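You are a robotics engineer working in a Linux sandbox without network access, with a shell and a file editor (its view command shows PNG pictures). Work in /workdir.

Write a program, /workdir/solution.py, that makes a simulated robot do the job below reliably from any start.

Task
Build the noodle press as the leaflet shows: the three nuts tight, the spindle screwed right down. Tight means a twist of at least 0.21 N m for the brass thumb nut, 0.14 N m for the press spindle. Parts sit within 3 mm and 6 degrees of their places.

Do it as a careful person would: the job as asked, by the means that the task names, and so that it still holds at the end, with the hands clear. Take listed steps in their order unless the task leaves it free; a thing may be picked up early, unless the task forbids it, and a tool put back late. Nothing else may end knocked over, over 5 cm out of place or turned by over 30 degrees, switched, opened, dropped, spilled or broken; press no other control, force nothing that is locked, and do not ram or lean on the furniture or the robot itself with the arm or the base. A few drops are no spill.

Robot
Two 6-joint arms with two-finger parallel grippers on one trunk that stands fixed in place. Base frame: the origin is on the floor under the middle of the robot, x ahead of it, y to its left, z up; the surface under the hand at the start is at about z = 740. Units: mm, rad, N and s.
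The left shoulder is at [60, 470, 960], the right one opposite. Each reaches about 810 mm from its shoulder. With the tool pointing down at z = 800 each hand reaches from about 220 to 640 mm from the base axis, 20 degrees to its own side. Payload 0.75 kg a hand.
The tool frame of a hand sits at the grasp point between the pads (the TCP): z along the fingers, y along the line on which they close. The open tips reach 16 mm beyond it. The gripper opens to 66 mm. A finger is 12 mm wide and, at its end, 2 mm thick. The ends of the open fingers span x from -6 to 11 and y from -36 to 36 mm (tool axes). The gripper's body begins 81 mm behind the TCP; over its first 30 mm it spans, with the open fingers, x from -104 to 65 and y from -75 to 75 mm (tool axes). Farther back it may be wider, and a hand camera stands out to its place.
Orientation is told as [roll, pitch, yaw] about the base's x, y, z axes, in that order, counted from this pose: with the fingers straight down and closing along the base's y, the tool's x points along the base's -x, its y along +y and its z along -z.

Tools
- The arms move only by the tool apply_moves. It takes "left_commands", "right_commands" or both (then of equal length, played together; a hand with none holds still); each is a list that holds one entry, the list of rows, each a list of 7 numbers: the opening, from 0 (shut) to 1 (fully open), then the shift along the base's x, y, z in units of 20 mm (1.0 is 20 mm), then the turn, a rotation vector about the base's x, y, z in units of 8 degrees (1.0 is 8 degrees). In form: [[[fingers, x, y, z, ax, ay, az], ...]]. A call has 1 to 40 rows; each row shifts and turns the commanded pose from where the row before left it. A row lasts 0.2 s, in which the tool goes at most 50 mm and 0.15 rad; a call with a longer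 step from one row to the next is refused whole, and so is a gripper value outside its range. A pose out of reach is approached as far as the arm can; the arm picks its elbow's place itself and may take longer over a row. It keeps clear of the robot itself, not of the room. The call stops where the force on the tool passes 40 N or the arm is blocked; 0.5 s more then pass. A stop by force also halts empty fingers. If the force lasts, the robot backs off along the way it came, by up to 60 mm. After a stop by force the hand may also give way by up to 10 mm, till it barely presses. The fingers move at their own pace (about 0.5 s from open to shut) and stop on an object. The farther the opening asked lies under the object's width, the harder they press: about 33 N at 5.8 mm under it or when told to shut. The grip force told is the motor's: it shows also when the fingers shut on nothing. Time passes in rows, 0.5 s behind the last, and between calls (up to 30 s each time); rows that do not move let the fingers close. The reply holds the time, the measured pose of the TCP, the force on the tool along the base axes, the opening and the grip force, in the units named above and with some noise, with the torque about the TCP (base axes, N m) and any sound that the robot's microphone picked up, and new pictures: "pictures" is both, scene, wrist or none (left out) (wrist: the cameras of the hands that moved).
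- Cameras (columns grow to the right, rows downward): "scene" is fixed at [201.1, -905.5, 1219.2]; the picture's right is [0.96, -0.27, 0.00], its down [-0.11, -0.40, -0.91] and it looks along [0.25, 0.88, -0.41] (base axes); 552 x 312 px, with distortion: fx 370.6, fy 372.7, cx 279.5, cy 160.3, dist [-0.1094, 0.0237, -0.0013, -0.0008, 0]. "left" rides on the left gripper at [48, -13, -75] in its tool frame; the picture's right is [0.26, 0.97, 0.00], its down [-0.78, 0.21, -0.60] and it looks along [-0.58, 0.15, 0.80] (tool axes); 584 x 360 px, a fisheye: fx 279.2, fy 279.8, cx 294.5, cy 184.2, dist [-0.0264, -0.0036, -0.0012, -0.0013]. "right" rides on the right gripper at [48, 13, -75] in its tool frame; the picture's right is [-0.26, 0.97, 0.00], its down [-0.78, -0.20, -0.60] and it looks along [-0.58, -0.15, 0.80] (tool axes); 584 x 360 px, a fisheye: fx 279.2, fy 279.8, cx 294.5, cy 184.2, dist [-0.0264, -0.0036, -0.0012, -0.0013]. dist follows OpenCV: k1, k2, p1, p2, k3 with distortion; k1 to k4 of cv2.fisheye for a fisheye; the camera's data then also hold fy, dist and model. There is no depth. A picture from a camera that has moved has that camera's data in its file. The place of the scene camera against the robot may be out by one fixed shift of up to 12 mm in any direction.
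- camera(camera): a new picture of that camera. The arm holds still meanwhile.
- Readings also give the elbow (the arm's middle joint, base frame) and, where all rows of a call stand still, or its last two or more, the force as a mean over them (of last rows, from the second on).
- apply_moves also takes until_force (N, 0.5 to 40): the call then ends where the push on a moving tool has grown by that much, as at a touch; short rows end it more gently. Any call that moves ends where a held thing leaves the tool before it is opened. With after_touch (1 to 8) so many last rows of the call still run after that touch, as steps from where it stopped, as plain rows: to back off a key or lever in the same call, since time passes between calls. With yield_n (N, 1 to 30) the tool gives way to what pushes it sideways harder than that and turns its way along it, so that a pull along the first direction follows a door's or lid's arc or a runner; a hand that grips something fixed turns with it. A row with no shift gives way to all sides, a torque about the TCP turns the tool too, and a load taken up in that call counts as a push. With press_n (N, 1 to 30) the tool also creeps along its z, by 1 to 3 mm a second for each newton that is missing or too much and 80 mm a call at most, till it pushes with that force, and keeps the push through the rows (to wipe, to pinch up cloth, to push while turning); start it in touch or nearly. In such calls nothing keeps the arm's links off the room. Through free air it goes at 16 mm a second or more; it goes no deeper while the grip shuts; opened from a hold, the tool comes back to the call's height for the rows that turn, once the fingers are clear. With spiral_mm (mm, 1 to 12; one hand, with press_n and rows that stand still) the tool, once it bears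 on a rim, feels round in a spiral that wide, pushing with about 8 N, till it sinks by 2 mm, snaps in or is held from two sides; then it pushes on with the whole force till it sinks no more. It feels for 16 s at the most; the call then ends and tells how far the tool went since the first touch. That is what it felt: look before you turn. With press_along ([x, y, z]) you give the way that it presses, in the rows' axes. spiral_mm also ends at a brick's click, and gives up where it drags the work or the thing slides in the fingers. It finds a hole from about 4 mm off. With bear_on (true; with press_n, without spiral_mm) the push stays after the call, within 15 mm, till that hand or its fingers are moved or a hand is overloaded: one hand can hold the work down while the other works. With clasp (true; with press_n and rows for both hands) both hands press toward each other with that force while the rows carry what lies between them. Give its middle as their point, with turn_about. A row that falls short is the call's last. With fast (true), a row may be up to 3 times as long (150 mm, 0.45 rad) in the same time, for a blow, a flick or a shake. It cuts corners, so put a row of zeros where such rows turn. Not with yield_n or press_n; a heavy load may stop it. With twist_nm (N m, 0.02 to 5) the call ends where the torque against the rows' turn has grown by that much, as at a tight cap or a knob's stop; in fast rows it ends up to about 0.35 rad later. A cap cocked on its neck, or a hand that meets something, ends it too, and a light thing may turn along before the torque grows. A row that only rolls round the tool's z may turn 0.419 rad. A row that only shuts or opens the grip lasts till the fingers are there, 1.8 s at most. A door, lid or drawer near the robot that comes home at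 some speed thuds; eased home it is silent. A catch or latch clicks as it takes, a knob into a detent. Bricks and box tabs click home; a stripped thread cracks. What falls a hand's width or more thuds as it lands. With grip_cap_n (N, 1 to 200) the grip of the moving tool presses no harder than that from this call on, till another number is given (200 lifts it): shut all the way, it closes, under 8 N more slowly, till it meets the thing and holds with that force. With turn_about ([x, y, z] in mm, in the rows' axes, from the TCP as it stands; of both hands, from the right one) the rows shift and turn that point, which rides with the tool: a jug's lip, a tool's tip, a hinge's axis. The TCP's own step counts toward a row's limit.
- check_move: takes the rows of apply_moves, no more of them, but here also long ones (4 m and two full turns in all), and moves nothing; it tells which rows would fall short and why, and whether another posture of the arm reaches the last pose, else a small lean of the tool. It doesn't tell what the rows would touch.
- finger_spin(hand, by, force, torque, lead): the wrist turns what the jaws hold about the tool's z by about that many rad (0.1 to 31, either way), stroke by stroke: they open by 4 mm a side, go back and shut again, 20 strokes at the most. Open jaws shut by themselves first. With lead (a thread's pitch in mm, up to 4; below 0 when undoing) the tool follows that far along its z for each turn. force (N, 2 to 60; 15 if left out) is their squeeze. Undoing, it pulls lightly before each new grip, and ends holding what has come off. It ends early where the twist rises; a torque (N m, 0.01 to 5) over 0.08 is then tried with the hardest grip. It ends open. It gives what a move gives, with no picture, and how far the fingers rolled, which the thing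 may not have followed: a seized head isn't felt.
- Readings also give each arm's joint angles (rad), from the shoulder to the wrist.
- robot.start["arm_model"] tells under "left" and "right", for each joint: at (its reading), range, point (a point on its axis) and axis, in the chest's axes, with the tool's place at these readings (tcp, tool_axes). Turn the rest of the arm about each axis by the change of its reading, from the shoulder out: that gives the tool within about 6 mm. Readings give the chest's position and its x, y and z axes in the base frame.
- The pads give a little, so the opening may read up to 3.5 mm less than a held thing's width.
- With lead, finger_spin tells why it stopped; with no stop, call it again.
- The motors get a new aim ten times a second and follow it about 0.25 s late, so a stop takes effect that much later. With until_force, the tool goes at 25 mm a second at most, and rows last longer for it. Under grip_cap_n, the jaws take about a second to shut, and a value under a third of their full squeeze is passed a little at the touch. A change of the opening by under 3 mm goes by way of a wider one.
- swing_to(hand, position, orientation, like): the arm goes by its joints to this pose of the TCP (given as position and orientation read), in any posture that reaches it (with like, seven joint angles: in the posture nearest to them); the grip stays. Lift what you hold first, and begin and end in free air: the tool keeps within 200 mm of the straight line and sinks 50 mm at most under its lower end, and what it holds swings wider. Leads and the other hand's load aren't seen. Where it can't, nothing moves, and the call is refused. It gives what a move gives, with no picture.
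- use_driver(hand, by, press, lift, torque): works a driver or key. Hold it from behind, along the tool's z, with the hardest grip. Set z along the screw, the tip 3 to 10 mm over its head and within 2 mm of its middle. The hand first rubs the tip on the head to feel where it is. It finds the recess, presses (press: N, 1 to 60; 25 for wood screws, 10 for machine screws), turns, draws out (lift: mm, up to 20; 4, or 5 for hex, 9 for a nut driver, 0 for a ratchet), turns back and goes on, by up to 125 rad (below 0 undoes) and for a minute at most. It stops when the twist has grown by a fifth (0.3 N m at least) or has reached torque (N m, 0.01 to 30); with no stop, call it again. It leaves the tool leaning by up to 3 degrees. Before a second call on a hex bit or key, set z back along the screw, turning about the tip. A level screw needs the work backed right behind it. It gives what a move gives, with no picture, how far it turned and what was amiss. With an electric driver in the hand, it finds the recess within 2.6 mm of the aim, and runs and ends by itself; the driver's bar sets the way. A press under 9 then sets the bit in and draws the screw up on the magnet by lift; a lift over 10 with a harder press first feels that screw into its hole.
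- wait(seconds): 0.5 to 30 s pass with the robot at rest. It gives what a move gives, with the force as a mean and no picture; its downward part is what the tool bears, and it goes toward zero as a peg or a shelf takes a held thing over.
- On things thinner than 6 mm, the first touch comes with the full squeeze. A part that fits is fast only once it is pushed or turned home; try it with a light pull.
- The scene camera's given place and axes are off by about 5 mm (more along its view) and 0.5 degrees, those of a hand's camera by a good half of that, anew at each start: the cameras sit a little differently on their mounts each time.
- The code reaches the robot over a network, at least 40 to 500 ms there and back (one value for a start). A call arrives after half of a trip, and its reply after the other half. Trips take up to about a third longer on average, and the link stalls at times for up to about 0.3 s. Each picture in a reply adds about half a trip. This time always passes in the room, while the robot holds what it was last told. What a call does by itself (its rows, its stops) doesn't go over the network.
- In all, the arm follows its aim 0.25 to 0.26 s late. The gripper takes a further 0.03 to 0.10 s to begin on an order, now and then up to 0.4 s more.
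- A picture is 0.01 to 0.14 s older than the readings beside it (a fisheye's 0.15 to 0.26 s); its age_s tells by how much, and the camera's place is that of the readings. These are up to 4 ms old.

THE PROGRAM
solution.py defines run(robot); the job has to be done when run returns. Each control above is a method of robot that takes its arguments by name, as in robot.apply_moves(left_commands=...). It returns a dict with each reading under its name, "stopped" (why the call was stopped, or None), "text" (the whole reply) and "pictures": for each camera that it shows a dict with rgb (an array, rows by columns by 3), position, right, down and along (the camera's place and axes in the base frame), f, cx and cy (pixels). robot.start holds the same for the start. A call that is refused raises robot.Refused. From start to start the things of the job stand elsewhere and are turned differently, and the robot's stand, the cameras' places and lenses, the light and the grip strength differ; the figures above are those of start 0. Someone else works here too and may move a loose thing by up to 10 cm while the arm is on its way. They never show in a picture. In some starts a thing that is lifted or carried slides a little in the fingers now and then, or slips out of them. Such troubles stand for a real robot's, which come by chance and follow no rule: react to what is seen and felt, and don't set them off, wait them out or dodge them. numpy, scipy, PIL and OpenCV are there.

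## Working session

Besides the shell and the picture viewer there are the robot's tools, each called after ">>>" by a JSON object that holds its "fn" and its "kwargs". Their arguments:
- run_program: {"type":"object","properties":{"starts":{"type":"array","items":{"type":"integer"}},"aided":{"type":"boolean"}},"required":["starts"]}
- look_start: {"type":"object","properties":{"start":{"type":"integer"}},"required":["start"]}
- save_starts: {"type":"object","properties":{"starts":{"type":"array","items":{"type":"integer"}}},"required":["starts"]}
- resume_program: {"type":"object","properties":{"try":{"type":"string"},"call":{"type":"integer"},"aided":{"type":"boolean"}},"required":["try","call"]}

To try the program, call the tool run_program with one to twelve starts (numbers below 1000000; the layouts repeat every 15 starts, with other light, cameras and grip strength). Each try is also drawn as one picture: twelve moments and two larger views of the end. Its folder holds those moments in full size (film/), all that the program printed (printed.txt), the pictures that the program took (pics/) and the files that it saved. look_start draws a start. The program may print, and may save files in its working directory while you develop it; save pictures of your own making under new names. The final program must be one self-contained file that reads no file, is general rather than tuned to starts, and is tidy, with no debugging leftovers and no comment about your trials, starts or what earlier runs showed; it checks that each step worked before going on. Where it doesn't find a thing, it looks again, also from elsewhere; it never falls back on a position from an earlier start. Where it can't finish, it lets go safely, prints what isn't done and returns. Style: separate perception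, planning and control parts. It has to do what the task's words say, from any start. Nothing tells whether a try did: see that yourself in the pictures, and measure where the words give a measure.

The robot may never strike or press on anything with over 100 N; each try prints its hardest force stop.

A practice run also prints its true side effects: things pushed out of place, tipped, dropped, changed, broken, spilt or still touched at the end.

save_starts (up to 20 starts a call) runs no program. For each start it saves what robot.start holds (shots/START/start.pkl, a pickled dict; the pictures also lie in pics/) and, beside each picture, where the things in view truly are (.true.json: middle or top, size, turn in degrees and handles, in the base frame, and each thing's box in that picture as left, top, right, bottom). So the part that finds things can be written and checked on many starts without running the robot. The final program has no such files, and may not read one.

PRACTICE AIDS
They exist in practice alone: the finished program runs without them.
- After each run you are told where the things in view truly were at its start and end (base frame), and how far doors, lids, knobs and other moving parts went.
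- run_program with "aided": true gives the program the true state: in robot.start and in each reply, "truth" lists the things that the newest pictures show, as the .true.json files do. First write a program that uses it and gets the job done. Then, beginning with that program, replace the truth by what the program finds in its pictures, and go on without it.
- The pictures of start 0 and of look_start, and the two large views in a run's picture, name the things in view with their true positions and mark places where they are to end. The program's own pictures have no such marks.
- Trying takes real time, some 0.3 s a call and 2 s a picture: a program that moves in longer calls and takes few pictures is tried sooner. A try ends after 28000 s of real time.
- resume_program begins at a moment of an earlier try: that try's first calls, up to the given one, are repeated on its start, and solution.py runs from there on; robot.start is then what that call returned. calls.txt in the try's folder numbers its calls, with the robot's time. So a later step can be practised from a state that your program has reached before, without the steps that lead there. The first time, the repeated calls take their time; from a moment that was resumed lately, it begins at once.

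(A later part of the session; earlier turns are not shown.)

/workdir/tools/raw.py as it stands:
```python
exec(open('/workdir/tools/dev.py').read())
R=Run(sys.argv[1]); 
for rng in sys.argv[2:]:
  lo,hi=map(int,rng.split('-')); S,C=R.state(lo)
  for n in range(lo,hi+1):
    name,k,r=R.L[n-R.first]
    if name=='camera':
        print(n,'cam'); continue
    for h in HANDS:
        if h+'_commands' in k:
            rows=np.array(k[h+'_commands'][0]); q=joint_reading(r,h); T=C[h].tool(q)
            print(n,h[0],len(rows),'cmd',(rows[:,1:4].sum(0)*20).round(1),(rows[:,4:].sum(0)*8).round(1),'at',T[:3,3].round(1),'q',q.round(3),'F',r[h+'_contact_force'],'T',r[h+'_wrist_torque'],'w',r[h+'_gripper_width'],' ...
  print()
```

View /workdir/view/h87.png

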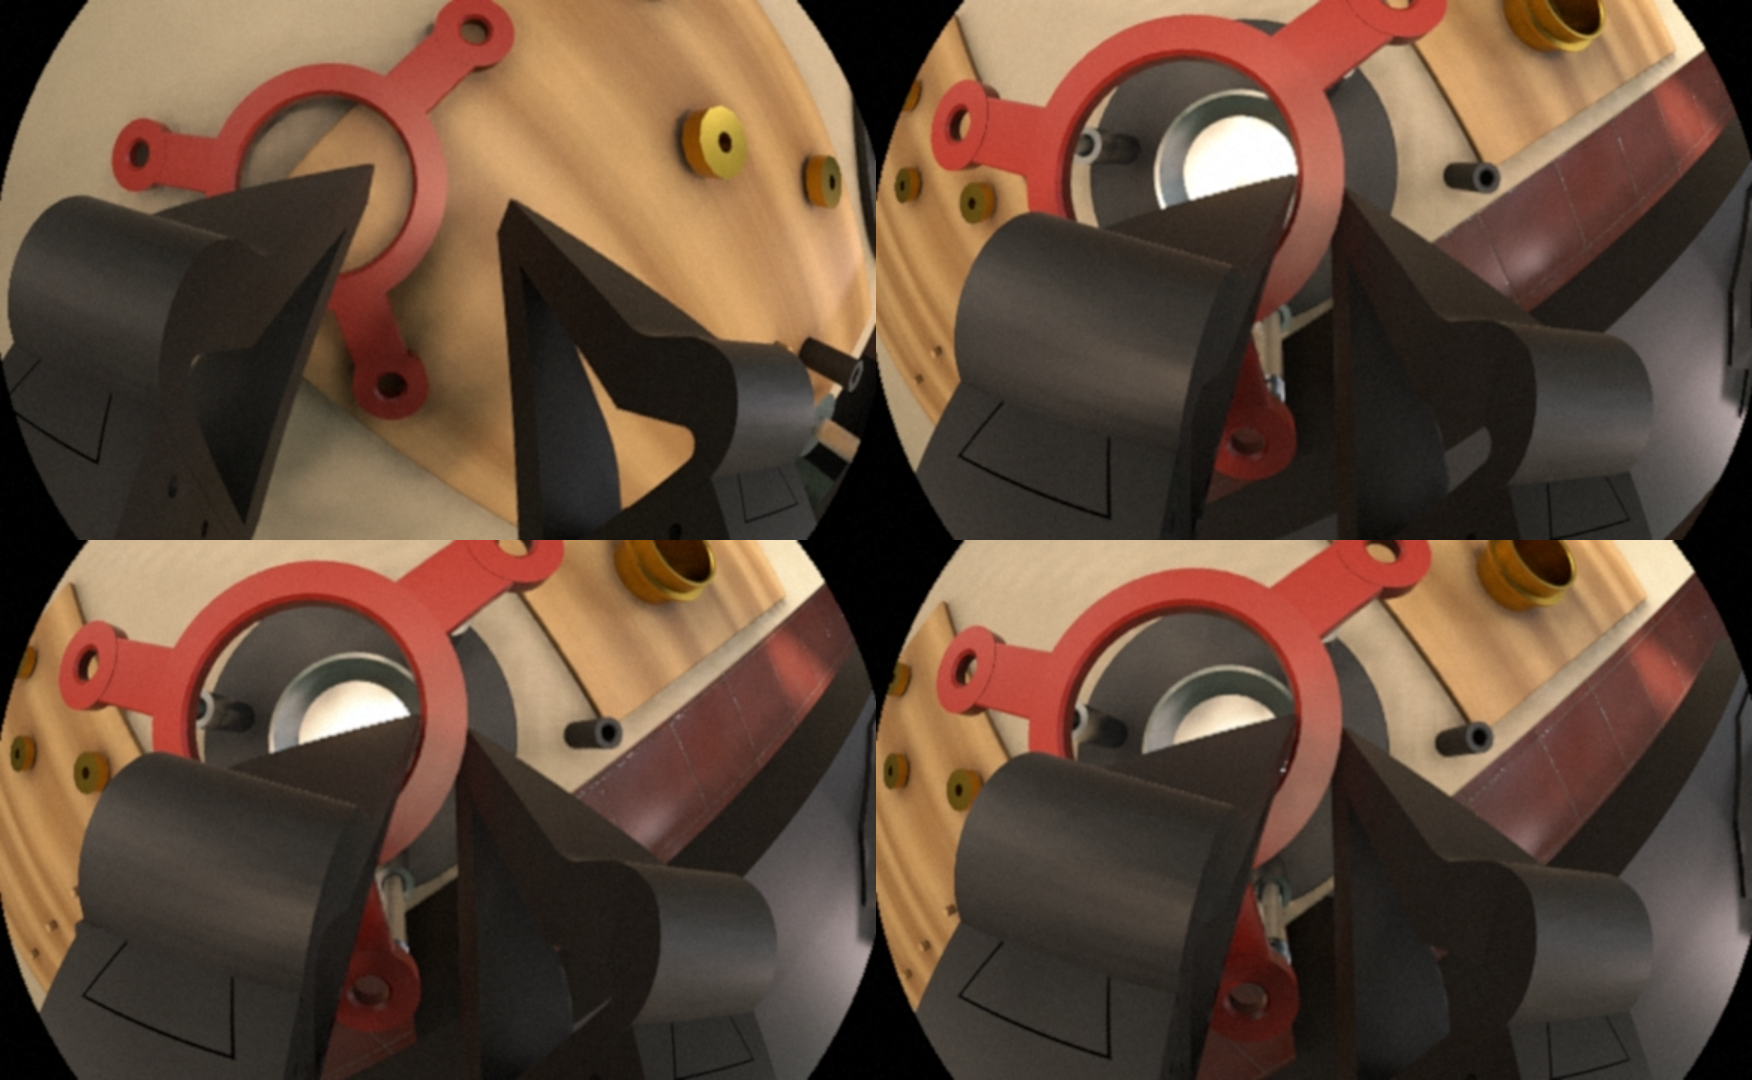

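```bash
cd /workdir; cat tools/reltest.py | head -60; cat dev/state.py; cat tools/ed.py
```

```text
"""reltest.py [make] : bias of the held part against its seat, from hover looks"""
exec(open('/workdir/tools/dev.py').read())
import re
NAMES={k.name:k for k in PARTS}
def make(names,out):
    cases=[]
    for name in names:
        R=Run(name); cal=pickle.load(open('/tmp/cal_%s.pk'%name,'rb')) if os.path.exists('/tmp/cal_%s.pk'%name) else None
        L=open(R.dir+'/trace.txt').read().split('\n'); ep=None; cnt=0
        for i,l in enumerate(L):
            m=re.match(r' *(\d+) +\S+ CARRY (\w+) (.*?) \(.* to \((.*?)\)',l)
            if m: ep=int(m[1]); kind=NAMES[m[3]]; cnt=0; to=np.array(eval(m[4]),float)
            m=re.match(r' *(\d+) +\S+ +seat gap \((.*?)\)',l)
            if m and cnt<3:
                step=[s for s in STEPS if s.kind is kind][0]; gap=eval(m[2]); h=step.rest-gap[2]
                if not step.entry+4<h<step.entry+30: continue
                n=int(m[1]); hl=[x for x in L[i-4:i] if ' held ' in x][-1]; mid=np.array(eval(re.search(r'\((.*?)\)',hl)[1]))
                r=R.L[n-R.first][2]; (hand,p),=r['pictures'].items(); last=R.reading(n); cnt+=1
                cases.append(dict(run=name,ep=ep,n=n,kind=kind.name,hand=hand,pic=p,q=joint_reading(last,hand),w=last[hand+'_gripper_width'],truth=r['truth'],mid=mid,to=to,state=pickle.load(open(R.dir+'/state_%04d.pk'%ep,'rb')),cal=cal))
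    for c in cases:
        for h in HANDS: c['state']['C'][h]['picture']={**c['state']['C'][h]['picture'],'rgb':np.zeros((2,2,3),np.uint8)}
    pickle.dump(cases,open(out,'wb')); print(len(cases))
def setup(c):
    S,C=loadstate(c['state']); K=C[c['hand']]; q=c['q']; old=K.tool(q)@K.mount()
    if c['run']<'020':
        T=camera_pose(c['pic'])@inverse(K.told_mount); old=shifted(old,(T-forward(c['hand'],q)[2])[:3,3])
    if c['cal']:
        for h in C: C[h].values=c['cal'][h][0]
    v=View(picture(c['pic']),C[c['hand']],c['q'],c['w']); v.truth=c['truth']; v.call=c['n']; kind=NAMES[c['kind']]
    step=[s for s in STEPS if s.kind is kind][0]; P=Planner(S,C)
    key=min(range(len(step.seats)),key=lambda k:length(P.seat_pose(step,k)[:2,3]-c['to'][:2]))
    part=min([p for p in S.loose if p.kind is kind],key=lambda p:0)
    t=near_truth(v,kind,c['mid']); R=rot_z(np.radians(t['yaw'])) if kind.spokes else np.eye(3)
    part.T=v.pose@inverse(old)@pose(R,c['mid']-kind.middle)
    return S,C,P,v,part,step,key,t
def bias(S,P,v,part,step,key,t):
    f=near_truth(v,FOOT,S.foot.middle)
    if f is None: return None
    seat=P.seat_pose(step,key); est=(carried(inverse(seat),part.middle)*[1,1,0])@seat[:3,:3].T
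    F=truething(f).T; spots=[carried(F,s[:3,3]) for s in step.seats]; true=truemid(t)-min(spots,key=lambda s:length((s-truemid(t))[:2]))
    return (est-true)*[1,1,0]
def standard(S,P,v,part,step,key):
    a=S.track_held(v,part,inverse(v.tool)@part.T); b=S.track_foot([v])
    for g in S.mounted(step.guide): S.track([v],g,IN_ITS_SEAT,2.0)
    return a,b
def evaluate(fit,cases,show=True):
    E=collections.defaultdict(list)
    for c in cases:
        if not any(NAMES[c['kind']] is KINDS.get(t['name']) and length(truemid(t)-c['mid'])<20 for t in c['truth']): continue
        S,C,P,v,part,step,key,t=setup(c); sc=fit(S,P,v,part,step,key); b=bias(S,P,v,part,step,key,t)
        if b is None: continue
        look=unit((part.middle-v.eye)*[1,1,0]); E[c['run'][-2:],c['ep'],c['kind']].append([b@look,np.cross(look,b)[2],*sc,np.degrees(tilt_of(S.foot.T)),np.degrees(np.arccos(-v.tool[2,2]))])
    K=collections.defaultdict(list)
    for k,e in E.items():
        m=np.mean(e,0); K[k[2]].append(m)
        if show: print(*k,len(e),m.round(2))
    for k,m in K.items():
        m=np.array(m); print('%-20s n%d mean %s sd %s rms %.2f max %.1f'%(k,len(m),m[:,:2].mean(0).round(2),m[:,:2].std(0).round(2),np.sqrt((m[:,:2]**2).sum(1).mean()),length(m[:,:2]).max()))
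    return E
if sys.argv[1:2]==['make']: make(sys.argv[3:],sys.argv[2])


_ALL={k.name:k for k in [FOOT,BOARD,PEGS,STAND,LEAFLET,*PARTS]}
def dumpstate(S,C):
    d=lambda L:[(t.kind.name,t.T) for t in L]
    return dict(C={h:dict(vars(C[h])) for h in C},foot=d(S.foot.group),boards=d(S.boards),fixtures=d(S.fixtures),loose=d(S.loose),low=S.low,high=S.high)
def loadstate(D):
    u=lambda L:[Thing(_ALL[n],T) for n,T in L]
    S=Scene.__new__(Scene); S.foot,*r=u(D['foot']); S.foot.riders=r; S.boards=u(D['boards']); S.fixtures=u(D['fixtures']); S.loose=u(D['loose']); S.low,S.high=D['low'],D['high']
    C={h:Calibration.__new__(Calibration) for h in HANDS}
    for h in C:
        vars(C[h]).update(D['C'][h]); p=C[h].picture
        if np.ndim(p['rgb'])<3: C[h].picture={**p,'rgb':cv2.imdecode(p['rgb'],1)}
    return S,C
def edit(name,*pairs):
    p='/workdir/'+(name if '/' in name else 'src/'+name); s=open(p).read()
    for a,b in pairs:
        if isinstance(a,tuple):
            i=s.index(a[0]); j=s.index(a[1],i+1) if a[1] else len(s); s=s[:i]+b+s[j:]
        else:
            assert s.count(a)==1,(s.count(a),a); s=s.replace(a,b)
    open(p,'w').write(s)
```

```bash
cd /workdir; for r in 75 79 80 81 88 92; do echo "=== $r"; python tools/tr.py 021_start$r 4 | cut -c1-200 | grep -v "SCREW\|DRAG"; done
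```

```text
=== 75
142 305s track 0.72 foot (369.8,28.8,814.1) t0.3 err(2.8,7.8,0.1) t0
142 305s seated 0.42 long (399.8,92.7,784.8) t0.4 err(2.8,8.7,1.8) t0 gap (0.3,-0.1,2.2)(0,-0.1,0)
142 305s CARRY left long (667.3,215.7,748.2) t89.2 err(2.3,12.7,-0.8) t90 lean 29>60 w18 to (449,498,740) DOWN drop 0
144 316s track 0.33 long (664.8,214.3,750.9) t87.5 err(-0.2,11.3,1.9) t90
144 316s !! SETBACK the long is not where it was
283 627s CARRY left short (534.6,182.9,773.2) t0.0 err(1.6,9.9,1.2) t0 lean 0>0 w18 to (300,22,821) drop 0
285 632s track 0.59 short (534.7,183,771) t0.0 err(1.7,10,-1) t0
289 640s close True w17.0 miss (-2.5,1.6,-1.9)(0.1,0.3,0.1)
290 643s stopped: stopped in row 9 (left hand): the held thing left the tool ['03'] {}
290 643s !! SETBACK the left arm was stopped in row 9 (left hand): the held thing left the tool
300 665s CARRY left short (534.6,185.7,772.5) t0.0 err(1.6,10.7,0.5) t0 lean 12>12 w18 to (299,22,821) drop 0
302 677s track 0.64 short (535.1,185,771.3) t0.0 err(2.1,10,-0.7) t0
306 685s close True w16.8 miss (1.7,-0.4,0.8)(-0.3,-0.4,0.3)
307 688s stopped: stopped in row 10 (left hand): the held thing left the tool ['03'] {}
307 688s !! SETBACK the left arm was stopped in row 10 (left hand): the held thing left the tool
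791 1690s END cpu 148 rss 245
=== 79
393 1011s track 0.63 foot (366.7,-27,811.7) t0.5 err(-3.3,-1,-2.3) t0
393 1011s seated 0.72 bridge (367.4,-27,876.4) t0.2 err(-2.8,-1.2,-1.6) t0 gap (0.6,-0.5,1.3)(0.5,-0.3,-0.1)
393 1011s CARRY left nut (518.2,211.4,757.5) t0.0 err(0.2,2.4,0.5) t0 lean 0>1 w28 to (296,-26,881) drop 0
396 1023s track 0.00 nut (518.2,211.4,757.5) t0.0 err(32.2,-83.6,0.5) t0
396 1023s !! SETBACK the nut is not where it was
438 1140s CARRY left nut (608.8,133,752.6) t19.5 err(-1.2,3,2.6) t18 lean 21>35 w28 to (402,-84,883) drop 0
552 1437s wiggle, miss (2.2,-1.1,8)(-0.6,-0.8,-0.2)
554 1441s held 0.62 nut (404.3,-79.3,896.2) t1.1 err(-2.7,2.7,0.2) t1 slid (-0.1,0.2,-0.1)(-0.4,-0.3,-0.3)
554 1441s track 0.70 foot (367.5,-21.6,814.4) t0.1 err(-2.5,4.4,0.4) t0
554 1441s seat gap (-2.3,-3.7,-5.6)(1,-0.1,0) miss (0.8,0.2,7.9)(-0.8,-0.4,0) w27.9
555 1444s !! SETBACK the nut does not go into its place
951 2436s END cpu 144 rss 254
=== 80
270 606s CARRY right short (572.8,-313.9,760.2) t0.0 err(-2.2,-0.9,-1.8) t0 lean 0>0 w18 to (282,-122,822) drop 0
280 629s entered
285 636s let go, miss (-0.5,-0.2,3.2)(0.2,-0.1,0) w17.4
288 639s track 0.72 foot (342.1,-158.6,815.3) t0.3 err(-2.9,0.4,1.3) t0
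288 639s seated 0.44 short (282.6,-121.1,850.7) t3.5 err(-2.4,0.9,7.7) t0 gap (-0.6,-0.5,6.3)(-2.6,2.5,0)
288 639s !! SETBACK the short does not sit in its place
735 1548s END cpu 150 rss 250
=== 81
148 336s CARRY left long (338.8,358.2,780) t0.0 err(-3.2,6.2,0) t0 lean 24>24 w18 to (310,-99,751) drop 10
151 346s track 0.49 long (337.9,358.8,781.2) t0.0 err(-4.1,6.8,1.2) t0
154 352s close True w16.9 miss (-0.4,1,1.4)(-0.1,0.1,0.1)
155 355s stopped: stopped in row 8 (left hand): the held thing left the tool ['07'] {}
155 355s !! SETBACK the left arm was stopped in row 8 (left hand): the held thing left the tool
357 784s CARRY left nut (378.5,154.8,757.5) t0.0 err(0.5,5.8,0.5) t0 lean 0>0 w28 to (254,5,884) drop 0
360 794s track 0.56 nut (378.5,156.6,756.3) t0.0 err(0.5,7.6,-0.7) t0
364 802s close True w27.7 miss (0.3,1.4,0)(0,0,0.1)
365 805s stopped: stopped in row 8 (left hand): the held thing left the tool ['03'] {}
365 805s !! SETBACK the left arm was stopped in row 8 (left hand): the held thing left the tool
477 1040s stroke [('-2.80', '0.06', 'w27.4', '(0.2,-0.3,2.2)(-0.6,0.8,0.4)')] {'twist_nm': 0.19}
484 1053s close True w27.7 miss (0.5,-2.1,0)(-0.1,0.1,-0.1)
486 1061s stroke [('-2.11', '0.00', 'w0.0', '(0,0,0)(0,0,0)')] {'twist_nm': 0.19}
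486 1061s stopped: stopped in row 26 (left hand): the held thing left the tool ['0.00'] {'twist_nm': 0.19}
486 1061s !! SETBACK the left arm was stopped in row 26 (left hand): the held thing left the tool
833 1713s END cpu 143 rss 254
=== 88
238 537s track 0.66 foot (339.5,-69,815.4) t0.2 err(5.5,2,1.4) t0
238 537s seated 0.63 cup (339.2,-69.7,818) t1.4 err(5.2,2.3,0) t0 gap (-1.1,-0.2,-0.8)(0.4,1.3,0)
238 537s CARRY right piston (469,-346.8,779.9) t0.0 err(95,35.2,-1.1) t0 lean 0>0 w16 to (339,-70,797) drop 5
240 544s track 0.06 piston (469,-346.8,779.9) t0.0 err(95,35.2,-1.1) t0
240 544s !! SETBACK the piston is not where it was
750 1583s END cpu 113 rss 251
=== 92
273 632s CARRY left short (391.9,323.3,772.5) t0.0 err(-2.1,3.3,0.5) t0 lean 0>0 w18 to (265,56,740) DOWN drop 0
275 642s track 0.56 short (396.1,321.5,772.2) t0.0 err(2.1,1.5,0.2) t0
279 650s close True w17.3 miss (0.9,0.3,1.2)(-0.1,-0.4,0.2)
280 654s stopped: stopped in row 14 (left hand): the held thing left the tool ['0.08'] {}
280 654s !! SETBACK the left arm was stopped in row 14 (left hand): the held thing left the tool
807 1754s END cpu 129 rss 254
```

```bash
cd /workdir; python tools/tr.py 021_start79 438-600 | cut -c1-170 | grep -v "wiggle" | head -120
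```

```text
438 1140s track 0.69 foot (367.4,-21.8,815.1) t1.0 err(-2.6,4.2,1.1) t0
438 1140s seated 0.66 nut (404.5,37.2,890.5) t0.5 err(-1.5,3.2,-0.5) t0 gap (0.2,-0.5,-1.5)(-0.6,-0.1,0)
438 1140s state, cpu 114
438 1140s CARRY left nut (608.8,133,752.6) t19.5 err(-1.2,3,2.6) t18 lean 21>35 w28 to (402,-84,883) drop 0
441 1152s track 0.64 nut (608.1,133.3,750.2) t18.4 err(-1.9,3.3,0.2) t18
446 1166s close True w27.9 miss (1.7,0.1,3.4)(-0.1,-0.2,0.1)
448 1184s enter
449 1184s held 0.63 nut (404.3,-85.9,906.7) t3.0 err(-2.7,3.1,-0.3) t5 slid (1.4,0.2,2.9)(-0.3,-1.9,-0.2)
449 1184s track 0.70 foot (367.3,-21.4,814.6) t0.1 err(-2.7,4.6,0.6) t0
449 1184s seat gap (-2.2,2.9,-15.7)(-1.7,-2.6,0) miss (-0.9,0,-3.7)(0.2,0.2,0.2) w27.9
453 1196s push, miss (-1.3,-0.3,3)(-0.4,-0.1,0.3)
456 1202s held 0.58 nut (401.2,-81.7,896.1) t1.5 err(-2.8,3.3,-0.9) t1 slid (0.1,-0.1,0.2)(0.3,0.9,0.2)
456 1202s track 0.70 foot (367.2,-21.4,814.3) t0.1 err(-2.8,4.6,0.3) t0
456 1202s seat gap (0.2,-1,-5.4)(0.7,1.3,0) miss (-0.3,0.7,7.6)(-0.6,-0.3,-0.2) w27.9
458 1206s held 0.60 nut (401.8,-83.5,912.8) t0.1 err(-3.2,3.5,-0.2) t1 slid (-0.1,0,-0.2)(-0.2,-1,-0.2)
458 1206s track 0.70 foot (367.2,-21.5,814.2) t0.2 err(-2.8,4.5,0.2) t0
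458 1206s seat gap (-0.3,0.7,-21.9)(-0.1,0,0) miss (0.4,-1.2,-0.3)(0,-0.1,-0.3) w27.9
462 1218s push, miss (-0.7,-0.5,-0.2)(-0.2,0,0)
465 1224s held 0.58 nut (399.3,-83.6,896.4) t1.2 err(-2.7,3.4,-0.6) t1 slid (0,0.2,0)(-0.4,-0.1,-0.3)
465 1224s track 0.71 foot (367.3,-21.6,814.8) t0.1 err(-2.7,4.4,0.8) t0
465 1224s seat gap (2.2,0.5,-5.3)(1.1,0.2,0) miss (-0.4,-0.2,8.1)(-0.5,-0.5,-0.2) w27.9
467 1228s held 0.61 nut (397.5,-83.7,906.6) t0.8 err(-3.5,3.3,-0.4) t2 slid (0,0,0)(-0.2,0,-0.2)
467 1228s track 0.70 foot (367.1,-21.6,814.5) t0.1 err(-2.9,4.4,0.5) t0
467 1228s seat gap (3.8,0.4,-15.8)(0.5,-0.7,0) miss (-2.1,-0.5,-5.9)(0.4,0.4,-0.3) w27.9
469 1234s push, miss (-0.4,0.1,-0.1)(-0.1,0.2,0)
472 1241s held 0.60 nut (402.9,-83.9,896.3) t0.9 err(-3.1,3.1,0.3) t1 slid (0,0,0)(0,0.1,0)
472 1241s track 0.67 foot (367.4,-21.6,814.7) t0.1 err(-2.6,4.4,0.7) t0
472 1241s seat gap (-1.1,0.7,-5.4)(0.8,0.6,0) miss (0.4,-1.7,7.8)(-0.8,-0.3,-0.2) w27.9
474 1245s held 0.60 nut (403.3,-82.6,910.1) t0.4 err(-3.7,3.4,0.1) t2 slid (-0.1,0,0)(-0.1,-0.4,-0.1)
474 1245s track 0.69 foot (367.4,-21.4,814.5) t0.1 err(-2.6,4.6,0.5) t0
474 1245s seat gap (-1.5,-0.2,-19.2)(-0.3,-0.3,0) miss (0.9,-0.7,-2.7)(0.2,0,0.1) w27.9
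477 1254s push, miss (0.3,0.3,-0.4)(0,-0.1,0.2)
480 1261s held 0.61 nut (400.7,-80.4,898.6) t1.1 err(-3.3,2.6,-0.4) t0 slid (0,-0.1,0)(0.2,0.3,0.2)
480 1261s track 0.68 foot (367.2,-21.6,814.4) t0.1 err(-2.8,4.4,0.4) t0
480 1261s seat gap (0.9,-2.4,-7.8)(0.8,0.6,0) miss (0.2,0.4,10.2)(-1,-0.2,0.2) w27.9
482 1264s held 0.60 nut (401.3,-80.8,913.1) t0.4 err(-3.7,3.2,0.1) t1 slid (0,0.1,0)(-0.1,-0.2,-0.1)
482 1264s track 0.70 foot (367.3,-21.4,814.8) t0.0 err(-2.7,4.6,0.8) t0
482 1264s seat gap (0.4,-2.1,-22)(0.3,0.3,0) miss (0.8,-0.1,0.3)(-0.2,-0.1,0.1) w27.9
484 1271s push, miss (-0.3,0.4,1.8)(-0.1,0.1,0.3)
487 1277s held 0.56 nut (401.1,-83.3,896.3) t0.3 err(-2.9,2.7,0.3) t1 slid (0,-0.2,-0.1)(0.4,-0.3,0.3)
487 1277s track 0.69 foot (367.2,-21.4,814.9) t0.1 err(-2.8,4.6,0.9) t0
487 1277s seat gap (0.5,0.6,-5)(0.1,0.1,0) miss (-1.4,0.9,7.6)(-0.8,-0.2,0.2) w27.9
489 1281s held 0.62 nut (401.7,-85.3,911.9) t0.5 err(-3.3,2.7,-0.1) t1 slid (0.1,0.1,0.2)(-0.1,0.7,-0.1)
489 1281s track 0.67 foot (367.2,-21.5,814.8) t0.1 err(-2.8,4.5,0.8) t0
489 1281s seat gap (-0.1,2.3,-20.7)(0,0.4,0) miss (-0.8,-1,-1.1)(-0.1,0,0) w27.9
493 1293s push, miss (0.9,-0.6,2.4)(-0.2,-0.3,0.2)
496 1299s held 0.63 nut (397.1,-81,896.5) t1.2 err(-2.9,3,-0.5) t1 slid (0,0,0.2)(0.2,0.5,0.1)
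496 1299s track 0.70 foot (367.4,-21.6,814.6) t0.1 err(-2.6,4.4,0.6) t0
496 1299s seat gap (4.7,-1.9,-5.5)(0.7,0.8,0) miss (-1.9,0.8,8)(-0.8,-0.3,0.2) w27.9
498 1303s held 0.60 nut (397.2,-82.3,912.9) t0.5 err(-3.8,2.7,-0.1) t2 slid (-0.1,0,-0.3)(-0.2,-0.9,-0.2)
498 1303s track 0.70 foot (367.2,-21.6,814.4) t0.0 err(-2.8,4.4,0.4) t0
498 1303s seat gap (4.3,-1,-22.3)(-0.2,-0.4,0) miss (-1.6,-0.6,-0.2)(0.1,0.1,0) w27.9
501 1312s push, miss (-0.1,-0.1,0.8)(-0.2,-0.2,-0.1)
504 1319s held 0.61 nut (401,-78.9,896.4) t1.3 err(-3,3.1,-0.6) t1 slid (0.1,0.1,0.1)(0,0.5,0)
504 1319s track 0.70 foot (367.3,-21.6,814.9) t0.1 err(-2.7,4.4,0.9) t0
504 1319s seat gap (0.4,-4.4,-5.3)(1,0.9,0) miss (-0.8,1.4,8.3)(-0.7,-0.4,0.2) w27.9
506 1322s held 0.58 nut (401.1,-80.3,911.5) t0.5 err(-2.9,2.7,-0.5) t1 slid (0,-0.2,-0.1)(0.3,-0.3,0.2)
506 1322s track 0.69 foot (367.1,-21.5,814.5) t0.1 err(-2.9,4.5,0.5) t0
506 1322s seat gap (0.5,-2.9,-20.8)(-0.3,0.4,0) miss (-0.6,-0.1,-1)(0.2,0,0.1) w27.9
508 1329s push, miss (-0.2,0.2,-0.9)(0,-0.2,0)
511 1335s held 0.59 nut (400.1,-85.5,896.5) t0.8 err(-3.9,2.5,-0.5) t1 slid (-0.1,0.1,0)(-0.3,-0.2,-0.2)
511 1335s track 0.68 foot (367.1,-21.5,814.8) t0.0 err(-2.9,4.5,0.8) t0
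511 1335s seat gap (1.5,2.7,-5.4)(0.8,0.1,0) miss (-0.9,-0.1,8.3)(-0.6,-0.5,0.1) w27.9
513 1339s held 0.62 nut (400.5,-85.3,909.1) t0.3 err(-3.5,2.7,-0.9) t2 slid (0,0,0.1)(0.2,0.1,0.1)
513 1339s track 0.65 foot (367.4,-21.4,814.8) t0.1 err(-2.6,4.6,0.8) t0
513 1339s seat gap (1.4,2.2,-18)(-0.2,-0.1,0) miss (-0.5,0.1,-3.4)(0.3,-0.1,-0.1) w27.9
515 1346s push, miss (-0.1,0.2,0.4)(0.1,0,0.1)
518 1352s held 0.59 nut (403.1,-83.4,896.5) t0.6 err(-3.9,3.6,0.5) t1 slid (0.1,-0.1,0)(0.3,0.3,0.2)
518 1352s track 0.68 foot (367.3,-21.4,815) t0.1 err(-2.7,4.6,1) t0
518 1352s seat gap (-1.4,0.4,-5.3)(0.5,0.6,0) miss (-1.1,0.1,8)(-0.6,-0.1,0) w27.9
520 1356s held 0.61 nut (403.2,-82.9,909.3) t0.4 err(-3.8,3.1,-0.7) t2 slid (0,0.1,0)(-0.2,-0.3,-0.1)
520 1356s track 0.68 foot (367.1,-21.5,814) t0.2 err(-2.9,4.5,0) t0
520 1356s seat gap (-1.8,0,-18.7)(-0.5,-0.2,0) miss (-1,0.5,-3.7)(0.2,0,-0.1) w27.9
524 1368s push, miss (0.6,-0.7,1.3)(-0.2,-0.1,-0.1)
527 1374s held 0.62 nut (397.9,-83.9,899) t1.1 err(-3.1,3.1,0) t1 slid (0,0,-0.2)(-0.1,-0.1,-0.1)
527 1374s track 0.69 foot (366.9,-21.6,814.7) t0.1 err(-3.1,4.4,0.7) t0
527 1374s seat gap (3.1,0.8,-8)(1.1,0.1,0) miss (-0.3,0.4,10.9)(-0.9,-0.3,-0.3) w27.9
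529 1378s held 0.61 nut (399.4,-85.7,916.7) t1.0 err(-3.6,3.3,-0.3) t1 slid (0,0,0.2)(-0.1,0.4,0)
529 1378s track 0.62 foot (367.3,-21.4,814.9) t0.1 err(-2.7,4.6,0.9) t0
529 1378s seat gap (2.2,2.6,-25.7)(1,0.4,0) miss (1.2,-1.4,4.2)(-0.4,-0.1,-0.1) w27.9
533 1390s push, miss (1.1,1.3,-1.2)(0.2,-0.1,0.3)
536 1396s held 0.59 nut (402.3,-82.3,896.3) t0.7 err(-3.7,2.7,0.3) t1 slid (0,-0.1,0)(0.3,0,0.2)
536 1396s track 0.70 foot (367.2,-21.6,814.4) t0.1 err(-2.8,4.4,0.4) t0
536 1396s seat gap (-0.7,-0.7,-5.5)(0.6,0.3,0) miss (-2.1,-1.2,7.8)(-1,-0.2,0.1) w27.9
538 1400s held 0.61 nut (402.7,-83,910.6) t0.6 err(-3.3,3,-0.4) t2 slid (0.1,0,-0.2)(0.2,-0.2,0.1)
538 1400s track 0.69 foot (366.9,-21.5,814.2) t0.1 err(-3.1,4.5,0.2) t0
538 1400s seat gap (-1.2,0.2,-20)(-0.6,-0.1,0) miss (-1.6,-2.1,-2.5)(-0.1,0.1,-0.2) w27.9
542 1412s push, miss (0.6,2.8,-3.1)(0.5,0,0)
545 1418s held 0.61 nut (396.5,-83.2,898.4) t1.5 err(-3.5,2.8,-0.6) t1 slid (-0.1,0.1,0.1)(-0.2,0,-0.1)
545 1418s track 0.68 foot (367.2,-21.3,814.6) t0.1 err(-2.8,4.7,0.6) t0
545 1418s seat gap (5.1,0.6,-7.4)(1.5,0.1,0) miss (-0.8,-0.5,10.4)(-1.2,-0.3,0) w27.9
547 1422s held 0.60 nut (397.8,-84.6,916.9) t0.9 err(-3.2,3.4,-0.1) t1 slid (0,0,0)(0,0,0)
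547 1422s track 0.66 foot (367.4,-21.5,814.7) t0.1 err(-2.6,4.5,0.7) t0
547 1422s seat gap (4,1.5,-26.1)(1,0,0) miss (0.5,-2.1,4.5)(-0.6,-0.1,0.4) w27.9
551 1434s push, miss (0.9,0.4,2.3)(-0.1,0.1,0)
554 1441s held 0.62 nut (404.3,-79.3,896.2) t1.1 err(-2.7,2.7,0.2) t1 slid (-0.1,0.2,-0.1)(-0.4,-0.3,-0.3)
554 1441s track 0.70 foot (367.5,-21.6,814.4) t0.1 err(-2.5,4.4,0.4) t0
554 1441s seat gap (-2.3,-3.7,-5.6)(1,-0.1,0) miss (0.8,0.2,7.9)(-0.8,-0.4,0) w27.9
555 1444s !! SETBACK the nut does not go into its place
555 1444s RECOVER [367.4 -21.8 815.1]
558 1459s held 0.61 nut (469.3,204.7,779) t0.8 err(-1.7,3.7,-1) t1 slid (0,0,0.3)(0.1,0.8,0.1)
561 1468s let go, miss (2,-1,4.2)(-0.2,-0.5,0.2) w27.9
564 1472s track 0.65 nut (471.5,203,757.3) t0.0 err(-0.5,3,0.3) t0
572 1495s track 0.61 nut (471.8,202.5,759.2) t0.0 err(-0.2,2.5,2.2) t0
572 1495s state, cpu 129
572 1495s CARRY left nut (471.8,202.5,759.2) t0.0 err(-0.2,2.5,2.2) t0 lean 24>24 w28 to (402,-83,883) drop 0
574 1502s track 0.63 nut (471.3,202.2,757.4) t0.0 err(-0.7,2.2,0.4) t0
579 1515s close True w28.1 miss (0.4,-0.2,2)(0,-0.3,0.1)
581 1526s enter
582 1526s held 0.66 nut (403.8,-82.3,912.5) t3.8 err(-3.2,3.7,1.5) t0 slid (1.8,-0.1,0.3)(0.3,3.7,0.1)
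582 1526s track 0.66 foot (367.6,-21.7,815.1) t0.2 err(-2.4,4.3,1.1) t0
582 1526s seat gap (-2.7,-0.9,-21)(1.6,3.3,0) miss (0.6,1.5,-0.6)(0,-0.2,0.2) w28.1
585 1532s held 0.61 nut (401.2,-82.7,908.3) t1.3 err(-2.8,3.3,0.3) t4 slid (-0.4,0,0.2)(0,-1.2,0)
585 1532s track 0.66 foot (367.5,-21.5,814.8) t0.2 err(-2.5,4.5,0.8) t0
585 1532s seat gap (0.3,-0.5,-16.9)(-1,-1.2,0) miss (-0.1,0.6,-4.8)(0.3,0.1,0) w28.1
589 1544s push, miss (1.5,0.1,3.9)(-0.3,-0.3,-0.2)
591 1547s held 0.62 nut (401.6,-83.5,891.3) t1.6 err(-3.4,3.5,0.3) t0 slid (0.1,-0.1,0.1)(0.5,0.8,0.2)
591 1547s track 0.65 foot (367.5,-21.6,815) t0.2 err(-2.5,4.4,1) t0
591 1547s seat gap (-0.2,0.3,0.1)(0.6,1.3,0) miss (0.4,-0.8,2.5)(-0.6,-0.3,0) w28.1
591 1547s entered
```

```bash
cd /workdir; python tools/tr.py 021_start81 450-510 | cut -c1-170 | head -60;  python tools/raw.py 021_start81 476-488 | cut -c1-220; python tools/tr.py 021_start80 270-310 | cut -c1-170 | head -60
```

```text
450 985s close True w27.9 miss (0.2,1.6,-2.1)(0.1,-0.1,0)
452 989s stroke [('-2.80', '0.02', 'w27.3', '(-0.2,0.3,-1)(-0.1,1,0.9)')] {'twist_nm': 0.19}
458 1001s close True w28.0 miss (0.2,0.1,2.9)(-0.1,-0.1,0.2)
460 1005s stroke [('-2.80', '0.05', 'w27.9', '(0.3,0,3.5)(-0.6,1,0.6)')] {'twist_nm': 0.19}
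467 1019s close True w28.1 miss (0.2,2.3,-2.7)(0.5,0.2,-0.1)
469 1023s stroke [('-2.80', '0.06', 'w28.1', '(-1.2,1.5,-1.3)(0,1.3,0.6)')] {'twist_nm': 0.19}
475 1034s close True w27.4 miss (0.2,-0.5,1.2)(-0.1,-0.1,-0.1)
477 1040s stroke [('-2.80', '0.06', 'w27.4', '(0.2,-0.3,2.2)(-0.6,0.8,0.4)')] {'twist_nm': 0.19}
484 1053s close True w27.7 miss (0.5,-2.1,0)(-0.1,0.1,-0.1)
486 1061s stroke [('-2.11', '0.00', 'w0.0', '(0,0,0)(0,0,0)')] {'twist_nm': 0.19}
486 1061s stopped: stopped in row 26 (left hand): the held thing left the tool ['0.00'] {'twist_nm': 0.19}
486 1061s !! SETBACK the left arm was stopped in row 26 (left hand): the held thing left the tool
486 1061s RECOVER [312.2 -28. 813.7]
497 1088s track 0.57 foot (311.8,-31,816.5) t0.3 err(2.8,4,2.5) t0
497 1088s state, cpu 132
497 1088s SCREW nut (251.7,7.7,890.2) t0.1 err(0.7,4.7,7.2) t0
500 1100s track 0.74 foot (311.9,-28.7,812.4) t0.0 err(2.9,6.3,-1.6) t0
500 1100s screw 0.61 nut (251.9,9.2,880.4) t0.2 err(0.9,6.2,-2.6) t0 gap (0,0,0.2)(0,0,0)
505 1111s close True w28.1 miss (0.3,0.8,2.7)(-0.1,-0.2,0.1)
507 1113s stroke [('2.16', '-0.25', 'w27.4', '(0,0,0)(0,0,0)')] {'twist_nm': 0.19}
507 1113s stopped: stopped in row 5 (left hand): the torque grew by the amount asked ['-0.25'] {'twist_nm': 0.19}
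476 l 1 cmd [-2.   3.  -6.7] [ 1.   0.5 -0.3] at [252.8   8.  897.5] q [ 1.2   0.58  1.27 -0.01  1.25  2.8 ] F [1.4, -4.8, 5.9] T [0.14, -0.06, 0.04] w 27.4 
477 l 21 cmd [0. 0. 0.] [   5.8  -20.3 -320.2] at [252.8   8.2 895.5] q [ 1.19  0.58  1.28  0.01  1.24 -2.81] F [0.6, -0.8, -0.5] T [-0.14, 0.05, 0.06] w 27.4 
478 l 1 cmd [ 0.9 -2.2 10.7] [-0.9 -0.3  0. ] at [252.5   8.3 895.6] q [ 1.19  0.58  1.28  0.01  1.25 -2.81] F [-0.2, -1.5, -9.0] T [-0.18, -0.13, 0.07] w 27.4 
479 l 1 cmd [0. 0. 0.] [0. 0. 0.] at [251.5  11.1 896.4] q [ 1.19  0.58  1.27  0.01  1.27 -2.81] F [-1.2, 0.8, -0.7] T [-0.08, -0.01, 0.0] w 48.4 
480 l 19 cmd [ 0.  -0.  -1.1] [ -7.7  25.1 319.8] at [251.2  10.2 900.1] q [ 1.2   0.57  1.28 -0.01  1.26  2.79] F [-0.2, 0.0, 0.4] T [0.09, 0.02, 0.0] w 48.4 
481 l 8 cmd [0. 0. 0.] [-0.  0. -0.] at [250.2   9.7 900.5] q [ 1.2   0.57  1.28 -0.01  1.26  2.8 ] F [-1.5, 1.9, -0.1] T [-0.03, -0.01, 0.05] w 48.4 
482 l 8 cmd [ 2.3 -1.1 -3.7] [-0.2 -0.   0.3] at [254.8   9.2 898.3] q [ 1.19  0.57  1.27 -0.01  1.25  2.79] F [-1.6, 3.5, 0.0] T [0.0, 0.03, -0.04] w 48.4 
483 l 8 cmd [-2.3 -0.6 -1.1] [0.1 0.1 0.1] at [252.9   6.2 895.3] q [ 1.2   0.58  1.27 -0.    1.25  2.8 ] F [1.1, -2.6, 0.5] T [0.06, -0.03, -0.02] w 48.4 
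484 l 1 cmd [0. 0. 0.] [0. 0. 0.] at [253.    6.4 895.2] q [ 1.2   0.58  1.27 -0.    1.25  2.8 ] F [1.5, -3.4, 0.1] T [0.02, 0.1, -0.02] w 27.7 
485 l 1 cmd [-0.9  4.  -5.8] [ 0.9  0.3 -0.4] at [253.    6.4 895.2] q [ 1.2   0.58  1.27 -0.    1.25  2.8 ] F [1.6, -6.4, 6.2] T [0.07, 0.15, 0.09] w 27.7 
486 l 28 cmd [0. 0. 0.] [   5.8  -20.3 -320.2] at [271.3   9.5 897.3] q [ 1.16  0.57  1.28  0.01  1.22 -2.11] F [0.3, -1.0, 0.5] T [0.02, 0.01, 0.0] w 0.0 STOP
487 l 1 cmd [0. 0. 0.] [0. 0. 0.] at [271.6   9.7 897.2] q [ 1.16  0.57  1.28  0.    1.22 -2.11] F [0.8, -2.0, 0.9] T [-0.03, 0.02, -0.05] w 9.9 
488 l 2 cmd [ 1.8 -3.9 62. ] [-2.5 -1.1  0.1] at [272.    5.7 946.1] q [ 1.16  0.53  1.18  0.01  1.33 -2.11] F [0.5, -1.2, -2.8] T [-0.01, 0.01, 0.03] w 9.9 

270 606s track 0.73 foot (342,-158.9,815.5) t0.3 err(-3,0.1,1.5) t0
270 606s seated 0.50 piston (343.3,-159,825.8) t1.3 err(-1.7,0,-2.2) t0 gap (1.2,-0.4,-2)(-0.1,1,0)
270 606s state, cpu 103
270 606s CARRY right short (572.8,-313.9,760.2) t0.0 err(-2.2,-0.9,-1.8) t0 lean 0>0 w18 to (282,-122,822) drop 0
272 612s track 0.51 short (572.9,-313.6,759.6) t0.0 err(-2.1,-0.6,-2.4) t0
275 617s close True w17.4 miss (-0.1,1.5,1.6)(0.3,-0.2,-0.1)
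276 624s enter
277 624s held 0.49 short (281.4,-121.2,929.4) t0.3 err(-2.6,0.8,0.4) t0 slid (-0.8,-0.1,-0.3)(0,0,0)
277 624s track 0.71 foot (342.4,-158.7,815.2) t0.5 err(-2.6,0.3,1.2) t0
277 624s seat gap (1.3,-0.3,-84.8)(0.4,0.1,0) miss (-1.2,0.1,0)(-0.1,0.1,0) w17.4
278 627s push, miss (-0.4,0,-0.2)(0.1,0,0.1)
280 629s held 0.44 short (282.4,-123.2,905.9) t2.2 err(-3.6,-0.2,2.9) t0 slid (0.7,0.1,-2.4)(0.4,-1.6,0)
280 629s track 0.69 foot (342.3,-158.8,815.4) t0.6 err(-2.7,0.2,1.4) t0
280 629s seat gap (-0.4,0.8,-61.1)(-1.4,1.4,0) miss (0.2,0.4,1.5)(0.3,-0.3,0.1) w17.4
280 629s entered
285 636s let go, miss (-0.5,-0.2,3.2)(0.2,-0.1,0) w17.4
288 639s track 0.72 foot (342.1,-158.6,815.3) t0.3 err(-2.9,0.4,1.3) t0
288 639s seated 0.44 short (282.6,-121.1,850.7) t3.5 err(-2.4,0.9,7.7) t0 gap (-0.6,-0.5,6.3)(-2.6,2.5,0)
288 639s !! SETBACK the short does not sit in its place
288 639s RECOVER [ 342. -158.9 815.5]
298 660s track 0.69 foot (342.1,-159.3,815.6) t0.4 err(-2.9,-0.3,1.6) t0
298 660s track 0.35 short (283.2,-122.6,849.4) t3.6 err(-1.8,-0.6,6.4) t0
298 660s hint 0.47 short (282.5,-123.1,844.7) t0.7 err(-2.5,-1.1,1.7) t0 gap (-0.3,-0.3,1.2)(0,-0.7,0)
298 660s hint 0.02 short (336,-231.1,829.2) t9.9 err(51,-109.1,-13.8) t0 gap (-1,0.8,-14)(3.4,-9.3,0.1)
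298 660s hint 0.02 short (399.4,-122.8,843.6) t7.0 err(114.4,-0.8,0.6) t0 gap (-3.1,3.4,0.3)(-1.6,-6.8,0.1)
298 660s state, cpu 111
298 660s CARRY left short (411.4,224.5,762.5) t0.0 err(-2.6,1.5,0.5) t0 lean 0>0 w18 to (303,-4,750) DOWN drop 0
301 681s track 0.53 short (411.6,225.1,761.5) t0.0 err(-2.4,2.1,-0.5) t0
305 689s close True w16.8 miss (0.5,-1.2,0.7)(-0.1,0.1,-0.1)
307 694s held 0.56 short (303.6,-4.5,797.3) t0.4 err(-2.4,1.5,0.3) t0 slid (1,0.3,-1.2)(-0.2,0.3,0)
309 698s let go, miss (-0.8,-0.3,3.1)(-0.3,-0.1,0) w16.8
```

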